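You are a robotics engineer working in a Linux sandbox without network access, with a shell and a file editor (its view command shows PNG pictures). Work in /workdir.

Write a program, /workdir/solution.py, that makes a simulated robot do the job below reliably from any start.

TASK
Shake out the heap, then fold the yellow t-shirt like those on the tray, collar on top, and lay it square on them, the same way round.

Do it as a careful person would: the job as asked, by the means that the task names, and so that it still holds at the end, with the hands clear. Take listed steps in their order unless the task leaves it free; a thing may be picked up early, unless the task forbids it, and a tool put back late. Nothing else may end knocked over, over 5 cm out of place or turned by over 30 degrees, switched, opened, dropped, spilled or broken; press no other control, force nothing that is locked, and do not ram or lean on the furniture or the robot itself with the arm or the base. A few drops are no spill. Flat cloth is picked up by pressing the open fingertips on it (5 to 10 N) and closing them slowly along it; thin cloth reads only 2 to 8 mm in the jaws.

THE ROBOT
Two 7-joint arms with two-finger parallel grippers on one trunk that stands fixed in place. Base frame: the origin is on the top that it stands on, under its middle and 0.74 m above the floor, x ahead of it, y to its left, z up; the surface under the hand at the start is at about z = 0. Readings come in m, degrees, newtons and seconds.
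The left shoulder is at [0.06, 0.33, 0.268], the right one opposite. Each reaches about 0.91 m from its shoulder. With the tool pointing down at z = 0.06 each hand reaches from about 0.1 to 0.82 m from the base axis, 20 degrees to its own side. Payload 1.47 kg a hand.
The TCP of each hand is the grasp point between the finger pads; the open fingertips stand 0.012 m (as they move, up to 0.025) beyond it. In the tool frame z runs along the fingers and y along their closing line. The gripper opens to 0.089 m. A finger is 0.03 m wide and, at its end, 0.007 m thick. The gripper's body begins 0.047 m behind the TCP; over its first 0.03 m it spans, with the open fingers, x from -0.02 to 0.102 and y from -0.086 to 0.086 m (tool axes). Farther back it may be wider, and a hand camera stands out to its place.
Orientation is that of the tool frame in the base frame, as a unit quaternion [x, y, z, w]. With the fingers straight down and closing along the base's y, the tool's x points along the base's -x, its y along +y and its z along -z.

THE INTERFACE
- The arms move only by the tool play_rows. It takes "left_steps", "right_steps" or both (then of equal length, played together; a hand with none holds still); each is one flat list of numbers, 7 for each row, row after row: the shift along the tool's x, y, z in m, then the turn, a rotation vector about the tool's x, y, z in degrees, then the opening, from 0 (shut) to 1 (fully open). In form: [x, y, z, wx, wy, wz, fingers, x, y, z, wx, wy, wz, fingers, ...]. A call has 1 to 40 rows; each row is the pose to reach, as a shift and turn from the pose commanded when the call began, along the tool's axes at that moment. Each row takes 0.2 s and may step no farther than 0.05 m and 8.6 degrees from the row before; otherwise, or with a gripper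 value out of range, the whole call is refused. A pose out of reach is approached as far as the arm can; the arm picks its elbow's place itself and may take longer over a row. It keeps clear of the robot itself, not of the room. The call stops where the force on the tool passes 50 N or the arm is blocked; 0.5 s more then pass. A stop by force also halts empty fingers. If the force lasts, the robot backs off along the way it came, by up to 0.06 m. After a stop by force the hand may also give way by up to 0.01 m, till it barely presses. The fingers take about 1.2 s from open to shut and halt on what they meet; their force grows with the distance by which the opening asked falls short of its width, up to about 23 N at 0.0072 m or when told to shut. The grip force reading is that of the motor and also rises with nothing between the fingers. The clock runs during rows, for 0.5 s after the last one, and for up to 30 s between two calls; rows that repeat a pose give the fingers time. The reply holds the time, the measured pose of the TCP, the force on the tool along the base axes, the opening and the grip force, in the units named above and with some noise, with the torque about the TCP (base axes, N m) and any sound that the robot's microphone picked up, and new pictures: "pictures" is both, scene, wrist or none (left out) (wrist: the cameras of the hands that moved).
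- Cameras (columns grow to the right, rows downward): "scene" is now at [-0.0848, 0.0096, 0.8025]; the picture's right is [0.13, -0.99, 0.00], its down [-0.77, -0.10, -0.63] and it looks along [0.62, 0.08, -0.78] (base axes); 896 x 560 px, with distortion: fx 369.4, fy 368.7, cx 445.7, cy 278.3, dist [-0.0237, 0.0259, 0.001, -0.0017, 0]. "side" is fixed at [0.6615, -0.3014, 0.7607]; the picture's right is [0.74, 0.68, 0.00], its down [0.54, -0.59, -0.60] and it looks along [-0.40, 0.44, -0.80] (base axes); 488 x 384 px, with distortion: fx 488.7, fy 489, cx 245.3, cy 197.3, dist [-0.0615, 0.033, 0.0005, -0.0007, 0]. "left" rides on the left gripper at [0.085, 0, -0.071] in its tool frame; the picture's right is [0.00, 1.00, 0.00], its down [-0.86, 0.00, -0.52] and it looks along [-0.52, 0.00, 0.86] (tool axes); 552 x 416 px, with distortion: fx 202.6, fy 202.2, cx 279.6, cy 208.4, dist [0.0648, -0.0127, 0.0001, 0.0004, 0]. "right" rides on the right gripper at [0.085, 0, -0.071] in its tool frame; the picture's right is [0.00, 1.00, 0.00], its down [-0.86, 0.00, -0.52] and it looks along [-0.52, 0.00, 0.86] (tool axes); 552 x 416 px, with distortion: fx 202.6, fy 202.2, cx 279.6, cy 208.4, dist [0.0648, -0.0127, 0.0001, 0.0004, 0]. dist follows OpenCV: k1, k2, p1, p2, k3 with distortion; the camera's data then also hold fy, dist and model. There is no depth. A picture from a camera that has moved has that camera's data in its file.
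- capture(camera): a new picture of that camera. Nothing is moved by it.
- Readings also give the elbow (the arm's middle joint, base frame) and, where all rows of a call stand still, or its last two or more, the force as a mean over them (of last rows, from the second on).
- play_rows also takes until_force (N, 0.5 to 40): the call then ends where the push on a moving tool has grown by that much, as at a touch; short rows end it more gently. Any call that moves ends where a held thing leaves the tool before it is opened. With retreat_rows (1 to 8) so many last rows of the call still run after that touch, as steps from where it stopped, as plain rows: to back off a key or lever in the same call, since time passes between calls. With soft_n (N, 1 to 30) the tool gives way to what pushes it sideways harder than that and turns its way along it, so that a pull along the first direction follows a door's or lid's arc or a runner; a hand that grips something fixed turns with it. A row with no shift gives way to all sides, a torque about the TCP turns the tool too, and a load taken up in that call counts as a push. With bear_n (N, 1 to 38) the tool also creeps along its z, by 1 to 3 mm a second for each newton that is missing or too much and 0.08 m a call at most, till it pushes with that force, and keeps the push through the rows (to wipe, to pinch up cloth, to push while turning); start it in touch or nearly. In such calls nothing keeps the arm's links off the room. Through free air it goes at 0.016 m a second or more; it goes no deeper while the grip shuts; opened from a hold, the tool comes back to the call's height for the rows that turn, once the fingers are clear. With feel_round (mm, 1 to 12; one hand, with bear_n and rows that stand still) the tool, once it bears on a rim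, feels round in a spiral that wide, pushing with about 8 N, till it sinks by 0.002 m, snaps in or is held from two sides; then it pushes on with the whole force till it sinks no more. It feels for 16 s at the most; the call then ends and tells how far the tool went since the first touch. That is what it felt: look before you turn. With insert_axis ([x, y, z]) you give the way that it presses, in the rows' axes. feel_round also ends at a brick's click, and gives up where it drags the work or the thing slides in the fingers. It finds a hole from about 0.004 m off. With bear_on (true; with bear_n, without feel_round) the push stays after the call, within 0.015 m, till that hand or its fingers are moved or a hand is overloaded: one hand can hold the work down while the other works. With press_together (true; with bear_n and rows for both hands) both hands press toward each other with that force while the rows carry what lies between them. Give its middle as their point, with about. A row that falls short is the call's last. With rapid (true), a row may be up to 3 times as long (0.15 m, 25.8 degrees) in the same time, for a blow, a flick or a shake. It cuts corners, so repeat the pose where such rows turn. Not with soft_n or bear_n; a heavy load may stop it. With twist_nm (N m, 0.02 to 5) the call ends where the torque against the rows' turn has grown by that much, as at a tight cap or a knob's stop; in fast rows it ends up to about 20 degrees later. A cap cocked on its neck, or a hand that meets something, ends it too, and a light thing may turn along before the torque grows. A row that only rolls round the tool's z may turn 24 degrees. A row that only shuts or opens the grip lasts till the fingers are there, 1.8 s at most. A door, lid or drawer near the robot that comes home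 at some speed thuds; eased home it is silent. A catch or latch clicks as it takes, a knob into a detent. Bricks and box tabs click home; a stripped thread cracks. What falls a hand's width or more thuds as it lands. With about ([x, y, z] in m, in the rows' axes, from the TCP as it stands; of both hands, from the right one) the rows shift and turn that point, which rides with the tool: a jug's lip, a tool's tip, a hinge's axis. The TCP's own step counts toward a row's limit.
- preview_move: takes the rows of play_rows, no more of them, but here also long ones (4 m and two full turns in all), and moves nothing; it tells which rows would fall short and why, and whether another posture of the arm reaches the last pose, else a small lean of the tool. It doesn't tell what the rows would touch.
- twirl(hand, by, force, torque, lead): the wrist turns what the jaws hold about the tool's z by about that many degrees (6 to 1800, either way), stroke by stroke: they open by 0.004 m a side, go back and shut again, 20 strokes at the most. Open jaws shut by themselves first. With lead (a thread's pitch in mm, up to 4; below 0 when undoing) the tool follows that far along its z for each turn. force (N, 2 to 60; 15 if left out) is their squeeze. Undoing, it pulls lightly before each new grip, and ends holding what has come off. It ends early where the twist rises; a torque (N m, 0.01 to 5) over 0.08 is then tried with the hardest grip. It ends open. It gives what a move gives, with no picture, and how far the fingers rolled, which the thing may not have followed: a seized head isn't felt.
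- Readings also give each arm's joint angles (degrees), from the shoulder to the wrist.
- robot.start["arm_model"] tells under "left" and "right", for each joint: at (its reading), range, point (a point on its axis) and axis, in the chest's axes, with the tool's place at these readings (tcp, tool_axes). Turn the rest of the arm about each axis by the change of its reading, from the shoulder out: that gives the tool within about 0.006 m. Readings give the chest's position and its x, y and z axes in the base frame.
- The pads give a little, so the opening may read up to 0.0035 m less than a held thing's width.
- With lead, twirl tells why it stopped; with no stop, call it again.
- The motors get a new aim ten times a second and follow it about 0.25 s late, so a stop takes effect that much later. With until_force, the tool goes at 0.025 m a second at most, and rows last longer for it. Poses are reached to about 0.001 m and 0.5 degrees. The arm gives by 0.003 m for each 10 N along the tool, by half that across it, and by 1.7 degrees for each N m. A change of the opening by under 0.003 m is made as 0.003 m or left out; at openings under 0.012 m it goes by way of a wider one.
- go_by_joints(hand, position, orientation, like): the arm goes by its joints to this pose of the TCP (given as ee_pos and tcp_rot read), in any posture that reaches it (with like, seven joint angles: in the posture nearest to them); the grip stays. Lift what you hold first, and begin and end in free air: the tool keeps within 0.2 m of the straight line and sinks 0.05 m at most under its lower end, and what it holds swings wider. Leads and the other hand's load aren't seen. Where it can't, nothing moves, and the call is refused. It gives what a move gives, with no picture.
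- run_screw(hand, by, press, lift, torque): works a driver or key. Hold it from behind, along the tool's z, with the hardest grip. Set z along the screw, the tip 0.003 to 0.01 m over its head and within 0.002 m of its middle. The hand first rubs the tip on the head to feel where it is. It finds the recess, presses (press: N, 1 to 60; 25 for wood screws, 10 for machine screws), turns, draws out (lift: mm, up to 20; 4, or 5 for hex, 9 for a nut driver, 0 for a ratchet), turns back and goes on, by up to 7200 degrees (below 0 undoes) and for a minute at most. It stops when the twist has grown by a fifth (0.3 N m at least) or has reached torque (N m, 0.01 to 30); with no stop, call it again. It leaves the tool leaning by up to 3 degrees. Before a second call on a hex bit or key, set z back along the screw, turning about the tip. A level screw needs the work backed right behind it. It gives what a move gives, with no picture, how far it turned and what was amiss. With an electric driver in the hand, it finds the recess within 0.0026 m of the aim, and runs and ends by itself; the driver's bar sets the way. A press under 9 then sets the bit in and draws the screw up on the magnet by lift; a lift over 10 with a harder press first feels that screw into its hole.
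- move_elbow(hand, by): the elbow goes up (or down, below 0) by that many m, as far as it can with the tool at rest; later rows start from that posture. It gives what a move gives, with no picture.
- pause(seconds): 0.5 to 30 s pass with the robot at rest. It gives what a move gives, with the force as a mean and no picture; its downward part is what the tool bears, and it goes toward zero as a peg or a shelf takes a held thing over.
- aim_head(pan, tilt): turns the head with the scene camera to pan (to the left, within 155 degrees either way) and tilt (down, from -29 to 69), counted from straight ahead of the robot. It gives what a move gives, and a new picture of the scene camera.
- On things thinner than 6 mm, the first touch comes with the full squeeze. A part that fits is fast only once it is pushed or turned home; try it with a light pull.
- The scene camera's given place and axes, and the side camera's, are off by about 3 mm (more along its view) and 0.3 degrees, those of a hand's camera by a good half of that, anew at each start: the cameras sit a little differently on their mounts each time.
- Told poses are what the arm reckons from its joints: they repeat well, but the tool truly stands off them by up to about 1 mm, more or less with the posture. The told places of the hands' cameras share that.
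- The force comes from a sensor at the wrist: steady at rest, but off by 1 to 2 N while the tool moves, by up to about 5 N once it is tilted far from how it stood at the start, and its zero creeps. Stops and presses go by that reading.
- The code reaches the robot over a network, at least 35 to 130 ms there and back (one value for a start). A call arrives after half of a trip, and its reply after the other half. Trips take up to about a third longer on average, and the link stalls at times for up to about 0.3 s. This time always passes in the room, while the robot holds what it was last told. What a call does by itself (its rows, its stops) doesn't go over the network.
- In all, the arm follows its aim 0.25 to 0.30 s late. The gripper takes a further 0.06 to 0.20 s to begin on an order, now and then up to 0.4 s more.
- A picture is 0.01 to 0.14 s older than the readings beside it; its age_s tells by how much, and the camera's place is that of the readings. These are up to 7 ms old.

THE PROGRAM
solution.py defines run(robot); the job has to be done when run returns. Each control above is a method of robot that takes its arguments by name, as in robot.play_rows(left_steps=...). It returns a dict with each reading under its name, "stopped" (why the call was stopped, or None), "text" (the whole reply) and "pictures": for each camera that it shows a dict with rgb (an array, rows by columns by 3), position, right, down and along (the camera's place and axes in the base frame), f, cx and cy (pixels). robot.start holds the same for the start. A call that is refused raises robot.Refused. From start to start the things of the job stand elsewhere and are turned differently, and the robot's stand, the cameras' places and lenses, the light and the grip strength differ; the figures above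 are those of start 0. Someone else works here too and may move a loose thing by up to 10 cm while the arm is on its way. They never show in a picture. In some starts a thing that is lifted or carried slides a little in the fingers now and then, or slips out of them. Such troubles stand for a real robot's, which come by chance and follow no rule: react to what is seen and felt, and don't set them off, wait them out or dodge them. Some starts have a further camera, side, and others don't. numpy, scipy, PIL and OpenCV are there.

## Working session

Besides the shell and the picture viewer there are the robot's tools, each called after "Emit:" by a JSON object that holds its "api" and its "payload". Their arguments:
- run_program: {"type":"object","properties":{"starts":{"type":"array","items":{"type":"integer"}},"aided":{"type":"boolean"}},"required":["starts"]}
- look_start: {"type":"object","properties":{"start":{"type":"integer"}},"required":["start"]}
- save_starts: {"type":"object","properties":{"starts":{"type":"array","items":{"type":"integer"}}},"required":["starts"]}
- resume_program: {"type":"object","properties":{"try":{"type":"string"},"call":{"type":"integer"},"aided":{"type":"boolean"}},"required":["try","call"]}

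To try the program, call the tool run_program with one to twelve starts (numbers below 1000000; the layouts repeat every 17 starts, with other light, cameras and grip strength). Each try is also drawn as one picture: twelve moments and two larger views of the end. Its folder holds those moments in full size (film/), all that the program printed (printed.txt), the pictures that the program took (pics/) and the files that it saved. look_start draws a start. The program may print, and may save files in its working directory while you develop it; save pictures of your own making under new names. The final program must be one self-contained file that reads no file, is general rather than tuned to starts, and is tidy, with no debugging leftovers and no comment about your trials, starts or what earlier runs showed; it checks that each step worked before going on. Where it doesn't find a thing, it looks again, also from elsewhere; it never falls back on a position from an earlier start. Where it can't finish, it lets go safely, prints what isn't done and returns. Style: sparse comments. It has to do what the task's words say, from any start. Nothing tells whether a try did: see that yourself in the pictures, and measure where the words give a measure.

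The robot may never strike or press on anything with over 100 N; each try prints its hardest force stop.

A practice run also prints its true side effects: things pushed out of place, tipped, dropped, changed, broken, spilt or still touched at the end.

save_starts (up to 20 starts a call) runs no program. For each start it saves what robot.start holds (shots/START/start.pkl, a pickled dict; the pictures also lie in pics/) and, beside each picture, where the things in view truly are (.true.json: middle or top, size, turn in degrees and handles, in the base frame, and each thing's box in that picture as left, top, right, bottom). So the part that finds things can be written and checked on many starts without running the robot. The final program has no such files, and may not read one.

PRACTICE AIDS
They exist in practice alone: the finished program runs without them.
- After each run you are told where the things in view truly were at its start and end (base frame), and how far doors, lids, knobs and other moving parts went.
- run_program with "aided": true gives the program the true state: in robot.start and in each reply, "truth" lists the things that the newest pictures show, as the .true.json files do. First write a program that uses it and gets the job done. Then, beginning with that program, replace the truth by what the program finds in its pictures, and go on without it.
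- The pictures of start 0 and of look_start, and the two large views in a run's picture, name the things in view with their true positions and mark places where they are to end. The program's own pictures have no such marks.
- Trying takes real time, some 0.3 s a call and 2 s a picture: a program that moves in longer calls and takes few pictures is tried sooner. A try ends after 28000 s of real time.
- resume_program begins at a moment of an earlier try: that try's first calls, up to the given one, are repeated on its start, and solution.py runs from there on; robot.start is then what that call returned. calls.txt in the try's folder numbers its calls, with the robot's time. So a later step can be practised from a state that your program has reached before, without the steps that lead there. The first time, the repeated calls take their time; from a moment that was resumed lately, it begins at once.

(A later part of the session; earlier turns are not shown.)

```bash
cd /workdir; cat src/i_job.py
```

```text
# ---------------------------------------------------------------- the job

ROUNDS = 10
PILE_TOP = 0.049
WORK_SPOT = np.array([0.35, 0.0])
STRIP_PROFILE = [(-0.055, 0.39), (-0.06, 0.33), (-0.135, 0.262), (-0.215, 0.197), (-0.15, 0.165), (-0.08, 0.075),
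                 (-0.03, 0.032), (0, 0.015)]
PACKET_PROFILE = np.array([(-0.144, 0.275), (-0.144, 0.237), (-0.084, 0.208), (0.006, 0.13), (0.076, 0.052), (0.105, 0.016)])
PACKET_HALF, STRIP_HALF = np.array([0.125, 0.11]), np.array([0.245, 0.11])


def trailing(length, top):
    return [(-length, top), (-0.7 * length, 0.72 * min(top, 1.05 * length)), (0, 0.014)]


def outline(half, place):
    return placed(patch(-half[0], *half), place)


class Job:
    def __init__(self, robot):
        self.robot = robot
        chest = np.array(robot.start["chest position"], float)
        shoulders = {hand: chest + [0.06, SIDE[hand] * 0.33, 0] for hand in HANDS}
        self.room = Room(shoulders, *self.find_back_wall())
        self.arms = Arms(robot, self.room)
        self.places = self.expected = self.watched = self.pile = self.home = None

    # Looking

    def find_back_wall(self):
        for pan in (None, 0, 35, -35):
            reply = self.robot.start if pan is None else self.robot.aim_head(pan=pan, tilt=55)
            clarity, facing, depth = find_table_edge(reply["pictures"]["scene"], np.arange(-21, 68, 1.5), (0.25, 1.1))
            log("wall", float(clarity), float(facing), float(depth))  # DEV
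            if clarity > 0.1:
                return facing, depth
        raise Hopeless("the table's back edge was not found")

    def picture(self, camera):
        reply = self.robot.capture(camera=camera)
        log("  picture", camera, [(t["name"][:6], t.get("own_corners"), t.get("neck"), t.get("lies_open"), t.get("top_z"), t["centre"], t.get("yaw")) for t in reply.get("truth") or [] if "towel" not in t["name"]])  # DEV
        return reply["pictures"][camera]

    def close_look(self, points):
        hand, pose = viewing_pose(self.room, self.arms.rest, points)
        self.arms.park([OTHER[hand]])
        self.arms.travel({hand: pose}, opening=1.0)
        return self.picture(hand)

    def look_at_tray(self, guess, height=PILE_TOP - 0.004):
        """Finds the tray and the pile on it; tells whether they are there."""
        for attempt in range(3):
            corners = placed(TRAY_CORNERS * (1 + 0.2 * attempt), np.r_[guess, self.room.facing][:3])
            picture = self.close_look(at(corners, 0.02))
            view = View(picture, guess, 0.3, height)
            for mask in view.blobs(least=0.015):
                bunting, flags = find_bunting(view, mask)
                if flags.mean() < 0.8 or norm(bunting[:2] - guess[:2]) > 0.1:
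                    continue
                tray, sides = find_tray(picture, bunting)
                log("tray", tray, sides, "bunting", bunting, flags)  # DEV
                if min(sides[:2].max(), sides[2:].max()) > 0.4:
                    self.room.tray, self.pile = tray, Oblong(Region(mask, view.origin, view.cell), bunting)
                    log("pile", self.pile.place, self.pile.length, self.pile.width, self.pile.print_at, self.pile.print_turn)  # DEV
                    return True
            if not view.blobs():
                return False
            guess = min((view.points[mask].mean(0) for mask in view.blobs()), key=lambda p: norm(p - guess[:2]))
        return False

    def find_tray_again(self):
        if not self.look_at_tray(self.room.tray):
            raise Hopeless("the tray is no longer seen")

    def survey(self):
        room = self.room
        self.arms.draw_in()
        pictures = [self.robot.aim_head(pan=pan, tilt=60)["pictures"]["scene"] for pan in (-100, -55, 0)]
        right, front = (max(find_table_edge(picture, [room.facing - turn], depths) for picture in pictures)
                        for turn, depths in ((90, (0.6, 1.3)), (180, (0.55 - room.depth, 1.0 - room.depth))))
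        log("edges", np.array(right), np.array(front))  # DEV
        room.right_end = right[2] if right[0] > 0.05 else room.right_end
        room.front = -front[2] if front[0] > 0.05 else room.front
        room.note_blind_spots(np.array(pictures[-1]["position"]), self.arms.rest)
        self.places = places_on_table(room)
        views = [View(picture, (0.3, -0.25), 0.7, 0.04, 0.004) for picture in pictures]
        spots = [view.points[mask].mean(0) for view in views for mask in view.blobs(self.off_table(view), 0.002)]
        log("spots", np.array(spots))  # DEV
        around = [room.shoulders["right"][:2] + 0.28 * heading(azimuth) for azimuth in (-70, -120, -20)]
        rightmost = sorted(spots, key=lambda spot: spot[1])
        if not any(self.look_at_tray(spot) for spot in rightmost[:1] + around + rightmost[1:]):
            raise Hopeless("the tray with the folded shirts was not found")

    def off_table(self, view):
        return view.points @ self.room.normal > self.room.depth + 0.1

    def tray_cover(self, view):
        return view.covered(np.vstack([at(placed(TRAY_CORNERS, self.room.tray), 0),
                                       at(placed(TRAY_CORNERS * [0.9, 1], self.room.tray), PILE_TOP + 0.004)]))

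    def cloth_in(self, view):
        """The shirt's silhouette, the place of its print and how well each flag of that is seen."""
        masks = view.blobs(self.off_table(view) | self.tray_cover(view))
        if self.expected is None:
            masks = sorted(masks, key=lambda mask: norm(view.points[mask].mean(0) - self.room.tray[:2]) < 0.2)
        else:
            masks = sorted(masks, key=lambda mask: norm(view.points[mask] - self.expected).min() > 0.1)
        if not masks:
            return None
        region = Region(masks[0], view.origin, view.cell)
        bunting, flags = find_bunting(view, masks[0])
        log("cloth", region.centre, "area", region.area / SHIRT_AREA, "bunting", bunting, flags)  # DEV
        self.expected, self.watched = region.centre, view
        return region, bunting, flags

    def look(self):
        """The shirt's silhouette from the head, and its print if that shows."""
        self.arms.park()
        for pan in (None, -40, 35, 0):
            picture = self.picture("scene") if pan is None else self.robot.aim_head(pan=pan, tilt=60)["pictures"]["scene"]
            found = self.cloth_in(View(picture, (0.35, -0.15), 0.65, 0.004, 0.0025))
            if found:
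                region, bunting, flags = found
                return region, bunting if flags.mean() > 0.55 else None
        raise Hopeless("the shirt is nowhere to be seen")

    def look_at_folded(self, place, half, height):
        for margin in (0.02, 0.08):
            view = View(self.close_look(at(outline(half + margin, place), height)), place, 0.4, height)
            found = self.cloth_in(view)
            if found is None:
                break
            region, bunting, flags = found
            if norm(region.centre - place[:2]) < 0.04 or margin > 0.02:
                if flags.min() < 0.6:
                    break
                shirt = Oblong(region, bunting)
                log("oblong", shirt.place, "size", shirt.length, shirt.width, "bulge", shirt.bulge, "filled", shirt.filled, "print", shirt.print_at, shirt.print_turn)  # DEV
                return shirt
            place = np.r_[region.centre, place[2]]
        raise Setback("the folded shirt does not show its print")

    def has_moved(self, region):
        """Whether cloth now shows where there was bare wood beside the shirt."""
        view = View(self.picture("scene"), region.centre, 0.42, 0.012, 0.004)
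        was_bare = self.watched.values(ndimage.binary_erosion(self.watched.wood, iterations=3), view.points) > 0.5
        beside = np.abs(region.distance(view.points) - 0.08) < 0.055
        new = view.yellow & was_bare & beside & ~self.tray_cover(view) & ~self.off_table(view)
        log("  new cloth", new.sum() * view.cell ** 2 * 1e4)  # DEV
        return new.sum() * view.cell ** 2 > 0.0012

    # Choosing a hold

    def choose(self, options):
        """The best of these carries, each given with a penalty, extra costs of places and a follow-up cost."""
        best = None
        for penalty, carry, extra, follow_up in sorted(options, key=lambda option: option[0]):
            if best is None or penalty + 1 < best.cost:
                choice = carry.choose(self.room, self.arms.rest, self.places, extra, follow_up)
                best = cheapest([best, choice and choice._replace(cost=choice.cost + penalty)])
        return best

    def pair_effort(self, points):
        return pair_effort(self.room, placed(points, self.places))

    def pinch_cost(self, points, closing):
        """The cost of pinching these two points of what is laid down, as a function of its place."""
        def cost(place):
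            return min(Plan(self.room, {hand: pinching_way(point, 0.008, place[2] + closing + 90)
                                        for hand, point in zip(hands, placed(points, place))},
                            {hand: [0, 180] for hand in HANDS}).cost for hands in (HANDS, HANDS[::-1]))
        return cost

    def hang_by_middle(self, region, height):
        point = region.points[region.distance(region.points[::20]).argmin() * 20]
        point = point - 0.4 * height * unit(point - HEAD_POST[1, :2])
        return self.choose([(0, Carry(point, [[0, 45, 90, 135]], 0, trailing(0.5, 0.5), patch(-0.5, 0, 0.09), height=height),
                             self.pair_effort([[-0.46, 0], [-0.02, 0]]), None)])

    def hang_by_tip(self, region, tip):
        """One hand lets the shirt hang and lays it out long, its lowest tip trailing."""
        point, outward = region.inside_tip(tip)
        return self.choose((8 * (0.6 - length), Carry(point, [[outward, outward + 90]], 0, trailing(length, 0.56), patch(-length, 0, 0.09)),
                            self.pair_effort([[0.04 - length, 0], [-0.02, 0]]), None) for length in (0.6, 0.54))

    def hang_by_ends(self, region, bearings_tried):
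        """Both hands take the two farthest tips; the shirt falls open along the line between them."""
        points, outward = zip(*map(region.inside_tip, region.ends()))
        next_hold = sum(self.pair_effort([[-0.29, 0], [-0.02, end]]) for end in (0.25, -0.25)) / 2
        next_hold += sum(0.7 * (np.abs(wrap(self.places[:, 2] - tried)) < 40) for tried in bearings_tried)
        return self.choose(
            (15 * (0.36 - length), Carry(points, [[a, a + 90] for a in outward], bearing(points[0] - points[1]) + side,
                                         [(-length, 0.4)] + trailing(length, 0.31), patch(-0.33, 0.01, 0.27), gap=0.54),
             next_hold, self.pinch_cost([[0, 0.26], [0, -0.26]], 45))
            for side, length in itertools.product((90, -90), (0.36, 0.3, 0.24)))

    def hang_by_side(self, fit, overlaid, sure_of_face):
        """Both hands take a shoulder and the hem corner below it, to lay the shirt flat, turned over or not."""
        options = []
        for side, over in itertools.product((1, -1), (False, True)):
            found = fit.grips(EDGE_GRIPS * [1, side])
            if found is None or (side == overlaid and not over):
                continue
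            points, error = found
            outward = bearing(points[0] - points[1]) + 90 * side
            wrong_face = (over == (fit.bunting is not None)) * (4 if sure_of_face else 1.5)
            flap = over and side != overlaid
            next_hold = np.array([[0, 0.205], [0, -0.205]]) - [0.24 if flap else 0.045, 0]
            options += [(error + wrong_face + (22 if flap else 14) * (0.39 - length),
                         Carry(points, [outward + np.array([0, 35, -35])] * 2, outward + 180 * over,
                               [(-length, 0.43)] + trailing(length, 0.37), patch(-length, 0.02, 0.24), gap=0.425,
                               leaves_flap=flap),
                         self.pair_effort(next_hold), self.pinch_cost(next_hold, 0)) for length in (0.39, 0.35, 0.31, 0.27, 0.23)]
        return self.choose(options)

    def hang_by_fold_line(self, fit, overlaid):
        """Both hands take the shirt on a fold line, to lay it down with both sides folded under."""
        options, middle = [], [[-0.165, 0], [0.005, 0]]
        for side in {1, -1} - {overlaid}:
            points = fit.fold_grips(side)
            if points is not None:
                outward = bearing(points[0] - points[1]) + 90 * side
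                carry = Carry(points, [[outward]] * 2, outward, STRIP_PROFILE, patch(-0.2, 0.035, 0.255), gap=0.425, leeway=MODEST)
                options.append((0, carry, self.pair_effort(middle), self.pinch_cost(middle, 90)))
        return self.choose(options)

    def next_hold(self, region, bunting, history):
        """What to do next with a shirt that looks like this, and how."""
        last, previous = history[-1] if history else (None, None)
        spreads = sum(1 for _ in itertools.takewhile(lambda step: step[0] == "side", reversed(history)))
        fit = ShirtFit(region, bunting) if region.area > 0.42 * SHIRT_AREA else None
        ends = region.ends()
        log("fit", fit and fit.shape, fit and fit.error, "length", norm(ends[0] - ends[1]))  # DEV
        known = fit and fit.error < 0.72 and last != "tip"
        if known:
            overlaid = fit.side_nearest(previous.place) if spreads and previous.carry.leaves_flap else None
            if spreads and bunting is not None:
                yield "fold", self.hang_by_fold_line(fit, overlaid)
            if spreads < 4:
                yield "side", self.hang_by_side(fit, overlaid, spreads and region.area > 0.75 * SHIRT_AREA)
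        repeated = [step[0] for step in history[-2:]] == ["ends"] * 2
        if norm(ends[0] - ends[1]) > 0.47 and (last == "tip" or known) and not repeated:
            yield "ends", self.hang_by_ends(region, [choice.place[2] for kind, choice in history if kind == "ends"])
        if last is None and norm(ends[0] - ends[1]) < 0.27:
            yield "heap", self.hang_by_middle(region, 0.055)
        trail = placed([previous.carry.profile[0] * [1, 0]], previous.place)[0] if last in ("heap", "tip") else WORK_SPOT
        for tip in sorted(ends, key=lambda end: norm(end - trail)):
            yield "tip", self.hang_by_tip(region, tip)
        yield "middle", self.hang_by_middle(region, 0.02)

    # Handling

    def perform(self, choice, region, widest=None, shake=False):
        if choice is None:
            raise Setback("the hands cannot reach the shirt as it lies")
        arms, carry, hands, plan = self.arms, choice.carry, choice.hands, choice.plan
        heaped = carry.height > 0.05 and not carry.on_tray
        log("carry", hands, "from", carry.points, "to", choice.place, "travel", carry.profile[0, 0], "cost", choice.cost, plan.cost)  # DEV
        arms.travel({**{hand: arms.rest[hand] for hand in HANDS if not arms.resting(hand)},
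                     **{hand: plan.pose(hand, HOVER) for hand in hands}}, 1.0 if heaped else 0.42)
        if region and self.has_moved(region):
            raise Moved()
        arms.play(plan.leg(HOVER, PINCH, hands))
        if heaped:
            arms.set_opening(hands, 0.0)
        else:
            arms.pinch(hands)
        arms.check_hold(hands)
        arms.play(plan.leg(PINCH, HANG, hands), step=carry.pace)
        arms.check_hold(hands)
        if widest:
            arms.stretch(widest)
        if shake:
            arms.shake(hands)
        arms.check_hold(hands)
        self.picture("scene")  # DEV
        laying, down = carry.plan_laying(self.room, arms.poses(), hands, choice.place), len(carry.profile)
        arms.play(laying.leg(0, down, hands), step=0.03)
        arms.check_hold(hands)
        arms.set_opening(hands, 0.35)
        arms.play(laying.leg(down, down + 1, hands))
        self.expected = placed(carry.footprint, choice.place).mean(0)

    def slide_tray(self, goal, keep_clear=None):
        """Slides the tray by its rim till it stands at the goal."""
        arms, room = self.arms, self.room
        for _ in range(6):
            if norm(room.tray[:2] - goal[:2]) < 0.015 and abs(wrap(room.tray[2] - goal[2])) < 5:
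                return
            haul = next(filter(None, (plan_haul(room, arms.rest, room.tray, goal, keep_clear, tightest)
                                      for tightest in (0.8, 1.1, 1.4))), None)
            if haul is None:
                break
            hand, plan = haul.hand, haul.plan
            log("haul", hand, haul.end, room.tray, goal, haul.cost)  # DEV
            arms.park([OTHER[hand]])
            arms.travel({hand: plan.pose(hand, 0)}, 0.25)
            self.check_rim(hand, haul.end)
            if abs(local(placed([[haul.end * RIM, 0]], room.tray), haul.path[0])[0, 0] - haul.end * RIM) > 0.008:
                continue
            arms.play(plan.leg(0, 1, [hand]), step=0.03)
            arms.set_opening([hand], 0.0)
            if 0.002 < arms.reading[hand + "_gripper_width"] < 0.012:
                self.home = room.tray if self.home is None else self.home
                try:
                    arms.play(plan.leg(1, len(haul.path), [hand]), step=0.025)
                except Setback:
                    pass
                tip = arms.pose(hand)
                room.tray = min(haul.path, key=lambda place: norm(placed([[haul.end * RIM, 0]], place)[0] - tip[:2]))
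            arms.set_opening([hand], 0.25)
            arms.play({hand: raised(arms.pose(hand), 0.11)})
            self.check_rim(hand, haul.end)
        raise Hopeless("the tray could not be slid to its place")

    def check_rim(self, hand, end):
        """Corrects the tray's place by the camera of the hand that hovers over one of its ends."""
        seen, sides = find_tray(self.picture(hand), self.room.tray)
        log("rim", seen, local(seen, self.room.tray), sides)  # DEV
        if sides[int(end < 0)] > 0.35:
            self.room.tray = seen
        else:
            self.find_tray_again()

    # The steps

    def make_room(self, region):
        """Slides the tray aside if it stands where the shirt is to be spread."""
        room = self.room
        if box_distance(WORK_SPOT, room.tray, TRAY_HALF) > 0.38:
            return
        turns = np.abs(wrap(self.places[:, 2] - room.tray[2]))
        places = self.places[(turns < 70) & (norm(self.places[:, :2] - WORK_SPOT) > 0.5) & (self.places[:, 1] < 0)]
        costs = (price(room.crowding(placed(TRAY_EDGE, places), tray=False).max(-1)) + (wrap(places[:, 2] - room.tray[2]) / 60) ** 2
                 + 12 * short_of(norm(placed(TRAY_EDGE, places) - WORK_SPOT).min(-1), 0.48)
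                 + norm(places[:, :2] - room.tray[:2]))
        for place in places[np.argsort(costs)[:30:2]]:
            if plan_haul(room, self.arms.rest, room.tray, place, region.outline[::8]):
                return self.slide_tray(place, region.outline[::8])

    def shake_out_and_fold_sides(self):
        """Works on the shirt till it lies flat and face up, then folds its sides under."""
        history = []
        for _ in range(ROUNDS):
            region, bunting = self.look()
            kind, choice = next((step for step in self.next_hold(region, bunting, history) if step[1]), (None, None))
            log("step", kind)  # DEV
            try:
                self.perform(choice, region, {"ends": 0.59, "side": 0.48, "fold": 0.46}.get(kind), shake=kind != "fold")
                if kind == "fold":
                    return np.r_[placed([[-0.08, 0]], choice.place)[0], choice.place[2] + 90]
                history.append((kind, choice))
            except Moved:
                log("setback moved")  # DEV
                continue
            except Setback as trouble:
                log("setback", str(trouble))  # DEV
                carried = any(self.arms.opening[hand] == 0 and self.arms.holds(hand) for hand in HANDS)
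                self.arms.withdraw()
                if carried:
                    history.append(("middle", choice))
                    self.expected = None
        raise Hopeless("the shirt could not be shaken out flat")

    def packet_carry(self, points, collar, onto=0, height=0.01):
        """Lifts the shirt by its bottom fold and lays it down from the collar end on."""
        return Carry(points, [[collar]] * 2, collar + 180, PACKET_PROFILE + [0, onto], patch(-0.125, *PACKET_HALF),
                     gap=norm(points[0] - points[1]), rise=0.15, leeway=MODEST, height=height, on_tray=onto > 0, pace=0.03)

    def plan_stacking(self, points, place, half, tries=24):
        """Where the tray has to stand for both hands to lay the shirt from this place on the pile."""
        tray, places = self.room.tray, self.places
        turn = np.abs(wrap(places[:, 2] + 180 - tray[2]))
        places = places[(turn < 150) & (np.abs(wrap(places[:, 2] + 180 - place[2])) < 110)
                        & (box_distance(places, place, half) > 0.13)]
        edges = placed(TRAY_EDGE, places)
        extra = (price(strain(box_distance(edges, place, half).min(-1), 0.05, 0.02)) + norm(places[:, :2] - tray[:2])
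                 + price(self.room.crowding(edges, tray=False).max(-1)) + (wrap(places[:, 2] + 180 - tray[2]) / 120) ** 2)

        def hauling(goal):
            haul = plan_haul(self.room, self.arms.rest, tray, goal + [0, 0, 180], outline(half, place))
            return 10 * haul.cost if haul else INFEASIBLE

        return self.packet_carry(points, place[2], PILE_TOP).choose(self.room, self.arms.rest, places, extra, hauling, tries)

    def check_strip(self, place):
        strip = self.look_at_folded(place, STRIP_HALF, 0.01)
        if not (strip.length > 0.45 and 0.185 < strip.width < 0.23 and strip.bulge < 0.018 and abs(strip.print_at[1]) < 0.02):
            raise Setback("the sides are not folded neatly")
        return strip, placed(strip.across(strip.length / 2 - 0.25, 0.022), strip.place)

    def fold_in_half(self, place):
        strip, points = self.check_strip(place)
        edge = [[0.105, 0.085], [0.105, -0.085]]
        leaves_room = -2 * np.clip(norm(self.places[:, :2] - self.room.tray[:2]), 0, 0.75)

        def stacking(place):
            choice = self.plan_stacking(placed(edge, place), place + [0, 0, 180], PACKET_HALF, 8)
            return 20 * choice.cost if choice else INFEASIBLE

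        choice = self.choose([(0, self.packet_carry(points, strip.place[2]), self.pair_effort(edge) + leaves_room, stacking)])
        self.perform(choice, strip.region)
        return choice.place + [0, 0, 180]

    def check_packet(self, place):
        packet = self.look_at_folded(place, PACKET_HALF, 0.018)
        if not (0.21 < packet.length < 0.28 and 0.185 < packet.width < 0.245):
            raise Setback("the shirt is not folded to the size of the others")
        return packet, placed(packet.across(0.015 - packet.length / 2, 0.022), packet.place)

    def stack(self, shirt, points, half):
        choice = self.plan_stacking(points, shirt.place, half)
        if choice is None:
            raise Setback("there is no room for the tray beside the folded shirt")
        self.slide_tray(choice.place + [0, 0, 180], outline(half, shirt.place))
        self.find_tray_again()
        carry = self.packet_carry(points, shirt.place[2], PILE_TOP)
        self.perform(carry.choose(self.room, self.arms.rest, (self.pile.place + [0, 0, 180])[None]), shirt.region)
        self.look_at_tray(self.room.tray, PILE_TOP + 0.012)

    def work(self):
        self.survey()
        for _ in range(1):
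            try:
                self.make_room(self.look()[0])
                self.stack(*self.check_packet(self.fold_in_half(self.shake_out_and_fold_sides())), PACKET_HALF)
                return
            except (Setback, Moved) as trouble:
                log("setback", repr(trouble))  # DEV
                self.arms.withdraw()
        raise Hopeless("the shirt is not folded neatly on the pile")

    def put_tray_back(self):
        if self.home is not None:
            self.slide_tray(self.home)


def run(robot):
    job = Job(robot)
    for step in (job.work, job.put_tray_back, job.arms.park):
        try:
            step()
        except (Hopeless, Setback) as reason:
            print("Not done:", reason)
            log("NOT DONE", str(reason))  # DEV
            job.arms.withdraw()
    job.picture("scene")  # DEV
```

```bash
cd /workdir; cat src/a_base.py src/b_see.py src/c_arm.py src/d_room.py
```

```text
"""Shake out a t-shirt, fold it like those on the tray and lay it on them."""
import collections
import itertools

import cv2
import numpy as np
from scipy import ndimage, optimize
from scipy.spatial.transform import Rotation

HANDS = ("left", "right")
OTHER = {"left": "right", "right": "left"}
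SIDE = {"left": 1, "right": -1}
UP = np.array([0.0, 0.0, 1.0])
INFEASIBLE = 200
TRAVEL_HEIGHT = 0.15


class Setback(Exception):
    """A step did not work out; the shirt has to be looked at anew."""


class Moved(Exception):
    """A thing is no longer where it was seen."""


class Hopeless(Exception):
    """The job cannot be finished."""


def log(*a): open("log.txt", "a").write(" ".join(str(np.round(x, 3).tolist() if isinstance(x, (np.ndarray, float)) else x) for x in a) + "\n")  # DEV


def norm(v):
    return np.linalg.norm(v, axis=-1)


def dot(a, b):
    return (a * b).sum(-1)


def unit(v):
    return v / np.maximum(norm(v), 1e-9)[..., None]


def heading(degrees):
    return np.stack([np.cos(np.radians(degrees)), np.sin(np.radians(degrees))], -1)


def bearing(v):
    return np.degrees(np.arctan2(v[..., 1], v[..., 0]))


def wrap(degrees):
    return (degrees + 180) % 360 - 180


def at(xy, z):
    xy = np.asarray(xy, float)[..., :2]
    return np.concatenate([xy, np.broadcast_to(z, xy.shape[:-1])[..., None]], -1)


def turned(points, degrees):
    c, s = heading(degrees)
    return np.asarray(points) @ np.array([[c, s], [-s, c]])


def short_of(value, limit):
    return np.maximum(limit - value, 0)


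def segment_distance(points, a, b):
    t = np.clip(dot(points - a, b - a) / dot(b - a, b - a), 0, 1)
    return norm(points - a - t[..., None] * (b - a))


# ---------------------------------------------------------------- pictures

def project(picture, points):
    """Pixel columns and rows of base-frame points; far outside for those not in view."""
    rays = points - picture["position"]
    depth = rays @ picture["along"]
    x, y = (rays @ picture[axis] / np.maximum(depth, 1e-3) for axis in ("right", "down"))
    k1, k2, p1, p2, k3 = picture.get("dist", [0] * 5)
    r2 = x * x + y * y
    radial = np.polyval([k3, k2, k1, 1], np.minimum(r2, 3.5))
    pixels = np.stack([(x * radial + 2 * p1 * x * y + p2 * (r2 + 2 * x * x)) * picture["f"] + picture["cx"],
                       (y * radial + p1 * (r2 + 2 * y * y) + 2 * p2 * x * y) * picture.get("fy", picture["f"])
                       + picture["cy"]], -1)
    return np.where(((depth > 0.01) & (r2 < 3.5))[..., None], pixels, -1e4).astype(np.float32)


def sample(image, pixels):
    """Values of an image at an array of pixels, not a number outside it."""
    return cv2.remap(image, pixels.astype(np.float32), None, cv2.INTER_LINEAR, borderValue=[np.nan] * 3)


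def colours(picture):
    """Logarithms of red over green, of blue over green, and of the brightness."""
    red, green, blue = cv2.split(np.log(cv2.GaussianBlur(picture["rgb"].astype(np.float32), (0, 0), 0.7) + 4))
    return cv2.merge([red - green, blue - green, green])


def find_table_edge(picture, facings, depths):
    """How clear the straight edge is at which the wood ends, its bearing and its distance."""
    tints = colours(picture)
    warmth = cv2.GaussianBlur(tints[..., 0] - tints[..., 1], (0, 0), 1.0)
    depths, sideways = np.arange(*depths, 0.004), np.arange(-1.1, 1.1, 0.01)

    def edge(facing):
        points = depths[:, None, None] * heading(facing) + sideways[:, None] * heading(facing - 90)
        s = sample(warmth, project(picture, at(points, 0)))
        step = np.minimum(s[:-6] - s[6:], 2 * np.minimum(s[2:-4] - s[4:-2], 0.15))
        clarity = np.nan_to_num(np.clip(step, -0.1, 0.3)).sum(1) * 0.01
        return clarity.max(), facing, depths[3 + clarity.argmax()]

    rough = max(map(edge, facings))[1]
    return max(map(edge, rough + np.arange(-1.5, 1.6, 0.25)))


class View:
    """A picture redrawn as if seen from straight above, for things at a given height."""

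    def __init__(self, picture, centre, half, height, cell=0.002):
        self.picture, self.height, self.cell = picture, height, cell
        self.origin = np.asarray(centre[:2], float) - half
        count = int(2 * half / cell)
        self.points = self.origin + cell * np.stack(np.meshgrid(np.arange(count), np.arange(count)), -1)
        tints = colours(picture)
        redness, blueness = tints[..., 0], tints[..., 1]
        wood = blueness[(redness > 0.14) & (blueness > -0.6) & (blueness < -0.1)]
        limit = (np.median(wood) if wood.size > 500 else -0.29) - 0.33
        self.tints = sample(tints, project(picture, at(self.points, height)))
        redness, blueness, brightness = cv2.split(self.tints)
        self.yellow = (blueness < limit) & (redness > -0.05) & (redness < 0.85) & (brightness > 3)
        self.wood = (np.abs(blueness - limit - 0.33) < 0.15) & (redness > 0.12)

    def pixels(self, points):
        return (points - self.origin) / self.cell

    def values(self, image, points):
        return sample(image.astype(np.float32), self.pixels(points).reshape(-1, points.shape[-2], 2)).reshape(
            points.shape[:-1] + image.shape[2:])

    def covered(self, corners):
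        """What a convex body with these corners hides."""
        eye = np.asarray(self.picture["position"])
        shadow = eye + (corners - eye) * (eye[2] - self.height) / (eye[2] - corners[:, 2:])
        mask = np.zeros(self.yellow.shape, np.uint8)
        return cv2.fillConvexPoly(mask, cv2.convexHull(self.pixels(shadow[:, :2]).round().astype(np.int32)), 1) > 0

    def blobs(self, ignore=False, least=0.004):
        """Masks of the yellow things, largest first."""
        mask = ndimage.binary_opening(self.yellow & ~np.asarray(ignore), np.ones((3, 3)))
        labels, count = ndimage.label(ndimage.binary_fill_holes(ndimage.binary_closing(mask, iterations=2)))
        areas = np.bincount(labels.ravel(), minlength=count + 1)[1:] * self.cell ** 2
        return [labels == k + 1 for k in np.argsort(-areas) if areas[k] > least]


FLAGS = np.array([[0.002, 0.056], [-0.001, 0.028], [-0.003, 0], [-0.001, -0.028], [0.002, -0.056]])
FLAG_TINTS = np.array([[0.6, 0.6, -0.6], [-0.3, 1.0, -0.6], [-0.22, 0.95, 0.2], [-0.45, 0.45, -0.25], [0.6, 0.6, -0.6]])


def find_bunting(view, mask):
    """The place of the print's row of flags, pointing to the collar, and how well each flag is seen."""
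    tints = np.nan_to_num(view.tints - np.nanmedian(view.tints[mask], axis=0))
    tints[..., 2] -= cv2.medianBlur(np.clip(tints[..., 2] * 60 + 128, 0, 255).astype(np.uint8), 21) / 60 - 128 / 60
    inside = ndimage.binary_erosion(mask, iterations=2)
    likeness = []
    for tint in FLAG_TINTS:
        amount = tints @ tint / (tint @ tint)
        stray = norm(tints - amount[..., None] * tint) / norm(tint)
        likeness.append(cv2.GaussianBlur((np.clip(amount - 1.5 * stray, 0, 0.6) * inside).astype(np.float32), (0, 0), 1.5))

    def score(places):
        flags = placed(FLAGS, places)
        return np.hstack([np.sqrt(np.nan_to_num(view.values(image, flags[:, k:k + 1])) / 0.45)
                          for k, image in enumerate(likeness)])

    seeds = [(view.points[point], k) for k, image in enumerate(likeness[:4]) for point in strongest(image)]
    places = np.array([np.r_[point - turned(FLAGS[k], angle), angle] for point, k in seeds for angle in range(0, 360, 5)])
    best = places[score(places).mean(1).argmax()]
    places = best + np.array(list(itertools.product(*[np.linspace(-0.005, 0.005, 11)] * 2, range(-5, 6))))
    scores = score(places).mean(1)
    best = places[scores > scores.max() - 0.01].mean(0)
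    return best, score(best[None])[0]


def strongest(image, count=3):
    peaks = np.argwhere(image == ndimage.maximum_filter(image, 7))
    return [tuple(peak) for peak in peaks[np.argsort(-image[tuple(peaks.T)])[:count]]]


def find_tray(picture, guess, reach=0.03):
    """The place of the tray's rim near a guess, and how clearly it stands out from the wood."""
    view = View(picture, guess, 0.25, 0.011, 0.001)
    paleness = cv2.GaussianBlur(np.clip(view.tints[..., 2], 3.3, None) - 2 * view.tints[..., 0], (0, 0), 0.8)
    paleness[view.yellow] = np.nan
    run, ones = np.linspace(-0.92, 0.92, 24), np.ones(24)
    edges = np.array([np.c_[ones, run], np.c_[-ones, run], np.c_[run, ones], np.c_[run, -ones]]).reshape(-1, 2)
    inner, outer = (edges * (TRAY_HALF + margin) for margin in (-0.0025, 0.0025))
    best = np.asarray(guess, float)
    for shift, turn in ((reach, 260 * reach), (0.004, 1.5)):
        places = best + np.array(list(itertools.product(*[np.linspace(-shift, shift, 17)] * 2, np.linspace(-turn, turn, 13))))
        steps = view.values(paleness, placed(inner, places)) - view.values(paleness, placed(outer, places))
        scores = np.nan_to_num(np.tanh(steps / 0.45)).reshape(len(places), 4, -1).mean(-1)
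        k = (scores.sum(1) - 4 * norm(places[:, :2] - best[:2])).argmax()
        best, sides = places[k], scores[k]
    return best, sides


# ---------------------------------------------------------------- arm model

UPPER_ARM, FOREARM = (0.293, 0.0525), (0.3425, 0.0775)
WRIST_BACK, WRIST_OUT = 0.247, 0.076
LINK_RADII = np.array([0.058, 0.056, 0.056, 0.058, 0.055, 0.052, 0.044, 0.044, 0.047, 0.047,
                       0.046, 0.044, 0.044, 0.03, 0.03, 0.026, 0.028, 0.016])
HAND_LINKS, ROLLING_LINKS = slice(10, None), slice(13, 17)
TIP = 0.024
LENS = np.array([0.085, 0, -0.071])
LEANS = np.vstack([[0, 0]] + [size * heading(np.arange(n) * 360 / n) for size, n in ((12, 8), (24, 12), (36, 12))])


def tool_frames(yaw, lean):
    """Tool axes (columns) for a camera bearing and a level vector by which the fingers lean."""
    lean = np.asarray(lean, float)
    yaw = np.broadcast_to(yaw, lean.shape[:-1])
    x = at(heading(yaw), 0)
    upright = np.stack([x, np.cross(-UP, x), np.broadcast_to(-UP, x.shape)], -1)
    tip = Rotation.from_rotvec(np.cross(-UP, at(lean, 0)).reshape(-1, 3), degrees=True)
    return tip.as_matrix().reshape(upright.shape) @ upright


class Posture:
    """Elbow-up postures of one arm for any number of tool poses."""

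    def __init__(self, hand, shoulder, tcp, axes):
        x, y, z = axes[..., 0], axes[..., 1], axes[..., 2]
        upper, fore = np.hypot(*UPPER_ARM), np.hypot(*FOREARM)
        upper_kink, fore_kink = np.arctan2(*UPPER_ARM[::-1]), np.arctan2(*FOREARM[::-1])
        back = tcp - WRIST_BACK * z
        forearm = unit(at(tcp - shoulder, 0))
        for _ in range(6):
            out = unit(forearm - dot(forearm, z)[..., None] * z)
            wrist = back - WRIST_OUT * out
            reach = wrist - shoulder
            ahead = unit(at(reach, 0))
            span = np.clip(norm(reach), 0.08, upper + fore - 1e-3)
            inner = np.arccos((upper ** 2 + fore ** 2 - span ** 2) / (2 * upper * fore))
            pitch = np.arctan2(norm(reach[..., :2]), reach[..., 2]) - np.arccos(
                (upper ** 2 + span ** 2 - fore ** 2) / (2 * upper * span))

            def along(angle):
                return np.sin(angle)[..., None] * ahead + np.cos(angle)[..., None] * UP

            fore_pitch = pitch + np.pi - inner + fore_kink
            forearm = along(fore_pitch)
        elbow = shoulder + upper * along(pitch)
        across = np.cross(UP, ahead)
        hinge = np.cross(out, z)
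        mirror = -SIDE[hand]
        self.joints = np.stack([
            mirror * bearing(ahead), np.degrees(pitch - upper_kink), 0 * pitch,
            np.degrees(fore_pitch - pitch + upper_kink),
            mirror * np.degrees(np.arctan2(dot(np.cross(across, hinge), forearm), dot(across, hinge))),
            np.degrees(np.arccos(np.clip(dot(forearm, z), -1, 1))),
            mirror * np.degrees(np.arctan2(dot(np.cross(out, x), z), dot(out, x)))], -1)
        self.spare = upper + fore - norm(reach)
        self.radius = np.where(dot(ahead, tcp - shoulder) > 0, 1, -1) * norm(reach[..., :2])
        outward = SIDE[hand] * across
        self.links = np.stack([
            shoulder - 0.065 * outward, shoulder + 0.13 * along(pitch - upper_kink) - 0.025 * outward,
            shoulder + 0.22 * along(pitch - upper_kink), elbow, elbow + 0.065 * outward,
            wrist - 0.28 * forearm + 0.03 * outward, wrist - 0.19 * forearm, wrist - 0.11 * forearm,
            wrist - 0.04 * forearm - 0.035 * SIDE[hand] * hinge, wrist,
            back, tcp - 0.185 * z, tcp - 0.125 * z, tcp - 0.07 * z + 0.03 * y, tcp - 0.07 * z - 0.03 * y,
            tcp + 0.09 * x - 0.08 * z, tcp - 0.05 * x - 0.125 * z, tcp], -2)


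# ---------------------------------------------------------------- room

RAIL_DEPTH, RAIL_BOTTOM = 0.085, 0.375
HEAD_POST = np.array([[0, 0, 0], [-0.085, 0, 0.8]])
TRAY_HALF = np.array([0.15, 0.1225])
MAP_ORIGIN = np.array([-0.3, -0.9, 0])


def strain(value, comfortable, limit):
    """0 while the value is comfortable, 1 at its limit."""
    return np.maximum((value - comfortable) / (limit - comfortable), 0)


def worst(*strains):
    return np.max(np.broadcast_arrays(*strains), axis=0)


def price(strains):
    return strains ** 2 + INFEASIBLE * (strains > 1)


def local(points, place):
    """Table points in the frame of a place (x, y, bearing)."""
    return turned(points[..., :2] - place[:2], -place[2])


def placed(points, places):
    """Points given in the frame of one or many places, on the table."""
    ahead = heading(places[..., None, 2])
    points = np.asarray(points, float)
    return places[..., None, :2] + points[..., :1] * ahead + points[..., 1:2] * ahead[..., ::-1] * [-1, 1]


def patch(back, front, half_width):
    """Points that cover a rectangle."""
    along = np.linspace(back, front, int((front - back) / 0.05) + 2)
    across = np.linspace(-half_width, half_width, int(half_width / 0.025) + 2)
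    return np.array(list(itertools.product(along, across)))


TRAY_CORNERS = TRAY_HALF * np.array(list(itertools.product((-1, 1), repeat=2)))
TRAY_AREA = patch(-TRAY_HALF[0], *TRAY_HALF)
TRAY_EDGE = TRAY_AREA[np.isclose(np.abs(TRAY_AREA), TRAY_HALF).any(1)]


def box_distance(points, place, half):
    over = np.abs(local(points, place)) - half
    return norm(np.maximum(over, 0)) + np.minimum(over.max(-1), 0)


class Room:
    """The walls, the robot's own fixed parts and the tray."""

    def __init__(self, shoulders, facing, depth):
        self.shoulders, self.facing, self.depth = shoulders, facing, depth
        self.normal, self.rightward = heading(facing), heading(facing - 90)
        self.left_end = shoulders["left"][:2] @ self.rightward - 0.08
        self.right_end, self.front = 0.8, depth - 0.7
        self.tray = None
        self.tables = {}
        self.blind_spots = None

    def azimuth(self, hand, points):
        return bearing(points[..., :2] - self.shoulders[hand][:2])

    def crowding(self, points, tray=True):
        """Strain of table points that something is to lie on."""
        sideways = points @ self.rightward
        gaps = [self.depth - points @ self.normal, self.right_end - sideways, sideways - self.left_end + 0.02,
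                norm(points - [0.015, 0]) - 0.07, points @ self.normal - self.front]
        gaps += [norm(points - shoulder[:2]) - 0.075 for shoulder in self.shoulders.values()]
        if tray and self.tray is not None:
            gaps.append(box_distance(points, self.tray, TRAY_HALF) - 0.01)
        return strain(np.min(gaps, axis=0), 0.03, 0)

    def note_blind_spots(self, eye, poses):
        """Maps what the arms in these poses hide from the head."""
        balls = [([0.045, 0, 0.09], 0.04)]
        for hand, shoulder in self.shoulders.items():
            balls += zip(self.posture(hand, poses[hand]).links, LINK_RADII + 0.01)
            balls += [(shoulder * [1, 1, share], 0.07) for share in (0.3, 0.7, 1)]
        points = at(MAP_ORIGIN[:2] + 0.02 * np.moveaxis(np.indices((56, 72)), 0, -1), 0)
        gaps = [segment_distance(np.array(centre), eye, points) - radius for centre, radius in balls]
        self.blind_spots = 1.0 * (np.min(gaps, axis=0) < 0)

    def hidden(self, points):
        index = np.moveaxis((points - MAP_ORIGIN[:2]) / 0.02, -1, 0)
        return ndimage.map_coordinates(self.blind_spots, index, order=1, mode="nearest")

    def posture(self, hand, poses):
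        axes = tool_frames(poses[..., 3], poses[..., 4:])
        return Posture(hand, self.shoulders[hand], poses[..., :3] - TIP * axes[..., 2], axes)

    def arm_strain(self, hand, posture, any_roll=False):
        links, joints = posture.links, posture.joints
        to_wall = self.depth - links[..., :2] @ self.normal
        gaps = np.min([
            to_wall, np.hypot(np.maximum(to_wall - RAIL_DEPTH, 0), short_of(links[..., 2], RAIL_BOTTOM)),
            self.right_end - links[..., :2] @ self.rightward, segment_distance(links, *HEAD_POST) - 0.05,
            norm(links - [0.045, 0, 0.09]) - 0.045], axis=0)
        grip = links[..., HAND_LINKS, :]
        own = [segment_distance(grip, at(s, 0), s) - (0.08 if name == hand else 0.12) for name, s in self.shoulders.items()]
        own += [norm(grip - links[..., k:k + 1, :]) - LINK_RADII[k] for k in range(3)]
        gaps[..., HAND_LINKS] = np.minimum(gaps[..., HAND_LINKS], np.min(own, axis=0))
        gaps -= LINK_RADII
        if any_roll:
            gaps[..., ROLLING_LINKS] = 1
        return worst(
            strain(gaps.min(-1), 0.04, 0.012), strain(posture.spare, 0.04, 0.012),
            strain(posture.radius, 0.12, 0.05), strain(np.abs(joints[..., 0]), 140, 165),
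            strain(joints[..., 1], -80, -105), strain(joints[..., 3], 160, 175),
            strain(np.abs(joints[..., 4]), 70, 120), strain(joints[..., 5], 28, 12),
            0 if any_roll else strain(np.abs(joints[..., 6]), 120, 150))

    def effort(self, hand, tips):
        """A quick estimate of what it costs a hand to be at these points."""
        cell = np.array([0.04, 0.04, 0.15])
        if hand not in self.tables:
            grid = MAP_ORIGIN + cell * np.moveaxis(np.indices((28, 36, 5)), 0, -1)
            best = np.full(grid.shape[:-1], 4.0)
            near = norm(grid - self.shoulders[hand]) < 0.9
            poses = np.zeros((near.sum(), len(LEANS), 6))
            poses[..., :3], poses[..., 4:] = grid[near][:, None], LEANS
            cost = self.arm_strain(hand, self.posture(hand, poses), True) ** 2 + (norm(LEANS) / 45) ** 2
            cost += (grid[near][:, None, 2] == 0) * (0.4 * (norm(LEANS) > 13) + 4 * (norm(LEANS) > 25))
            best[near] = np.minimum(cost.min(-1), 4)
            self.tables[hand] = best + strain(norm((grid - self.shoulders[OTHER[hand]])[..., :2]), 0.33, 0.15) ** 2
        index = np.moveaxis((tips - MAP_ORIGIN) / cell, -1, 0)
        return ndimage.map_coordinates(self.tables[hand], index, order=1, mode="nearest")
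```

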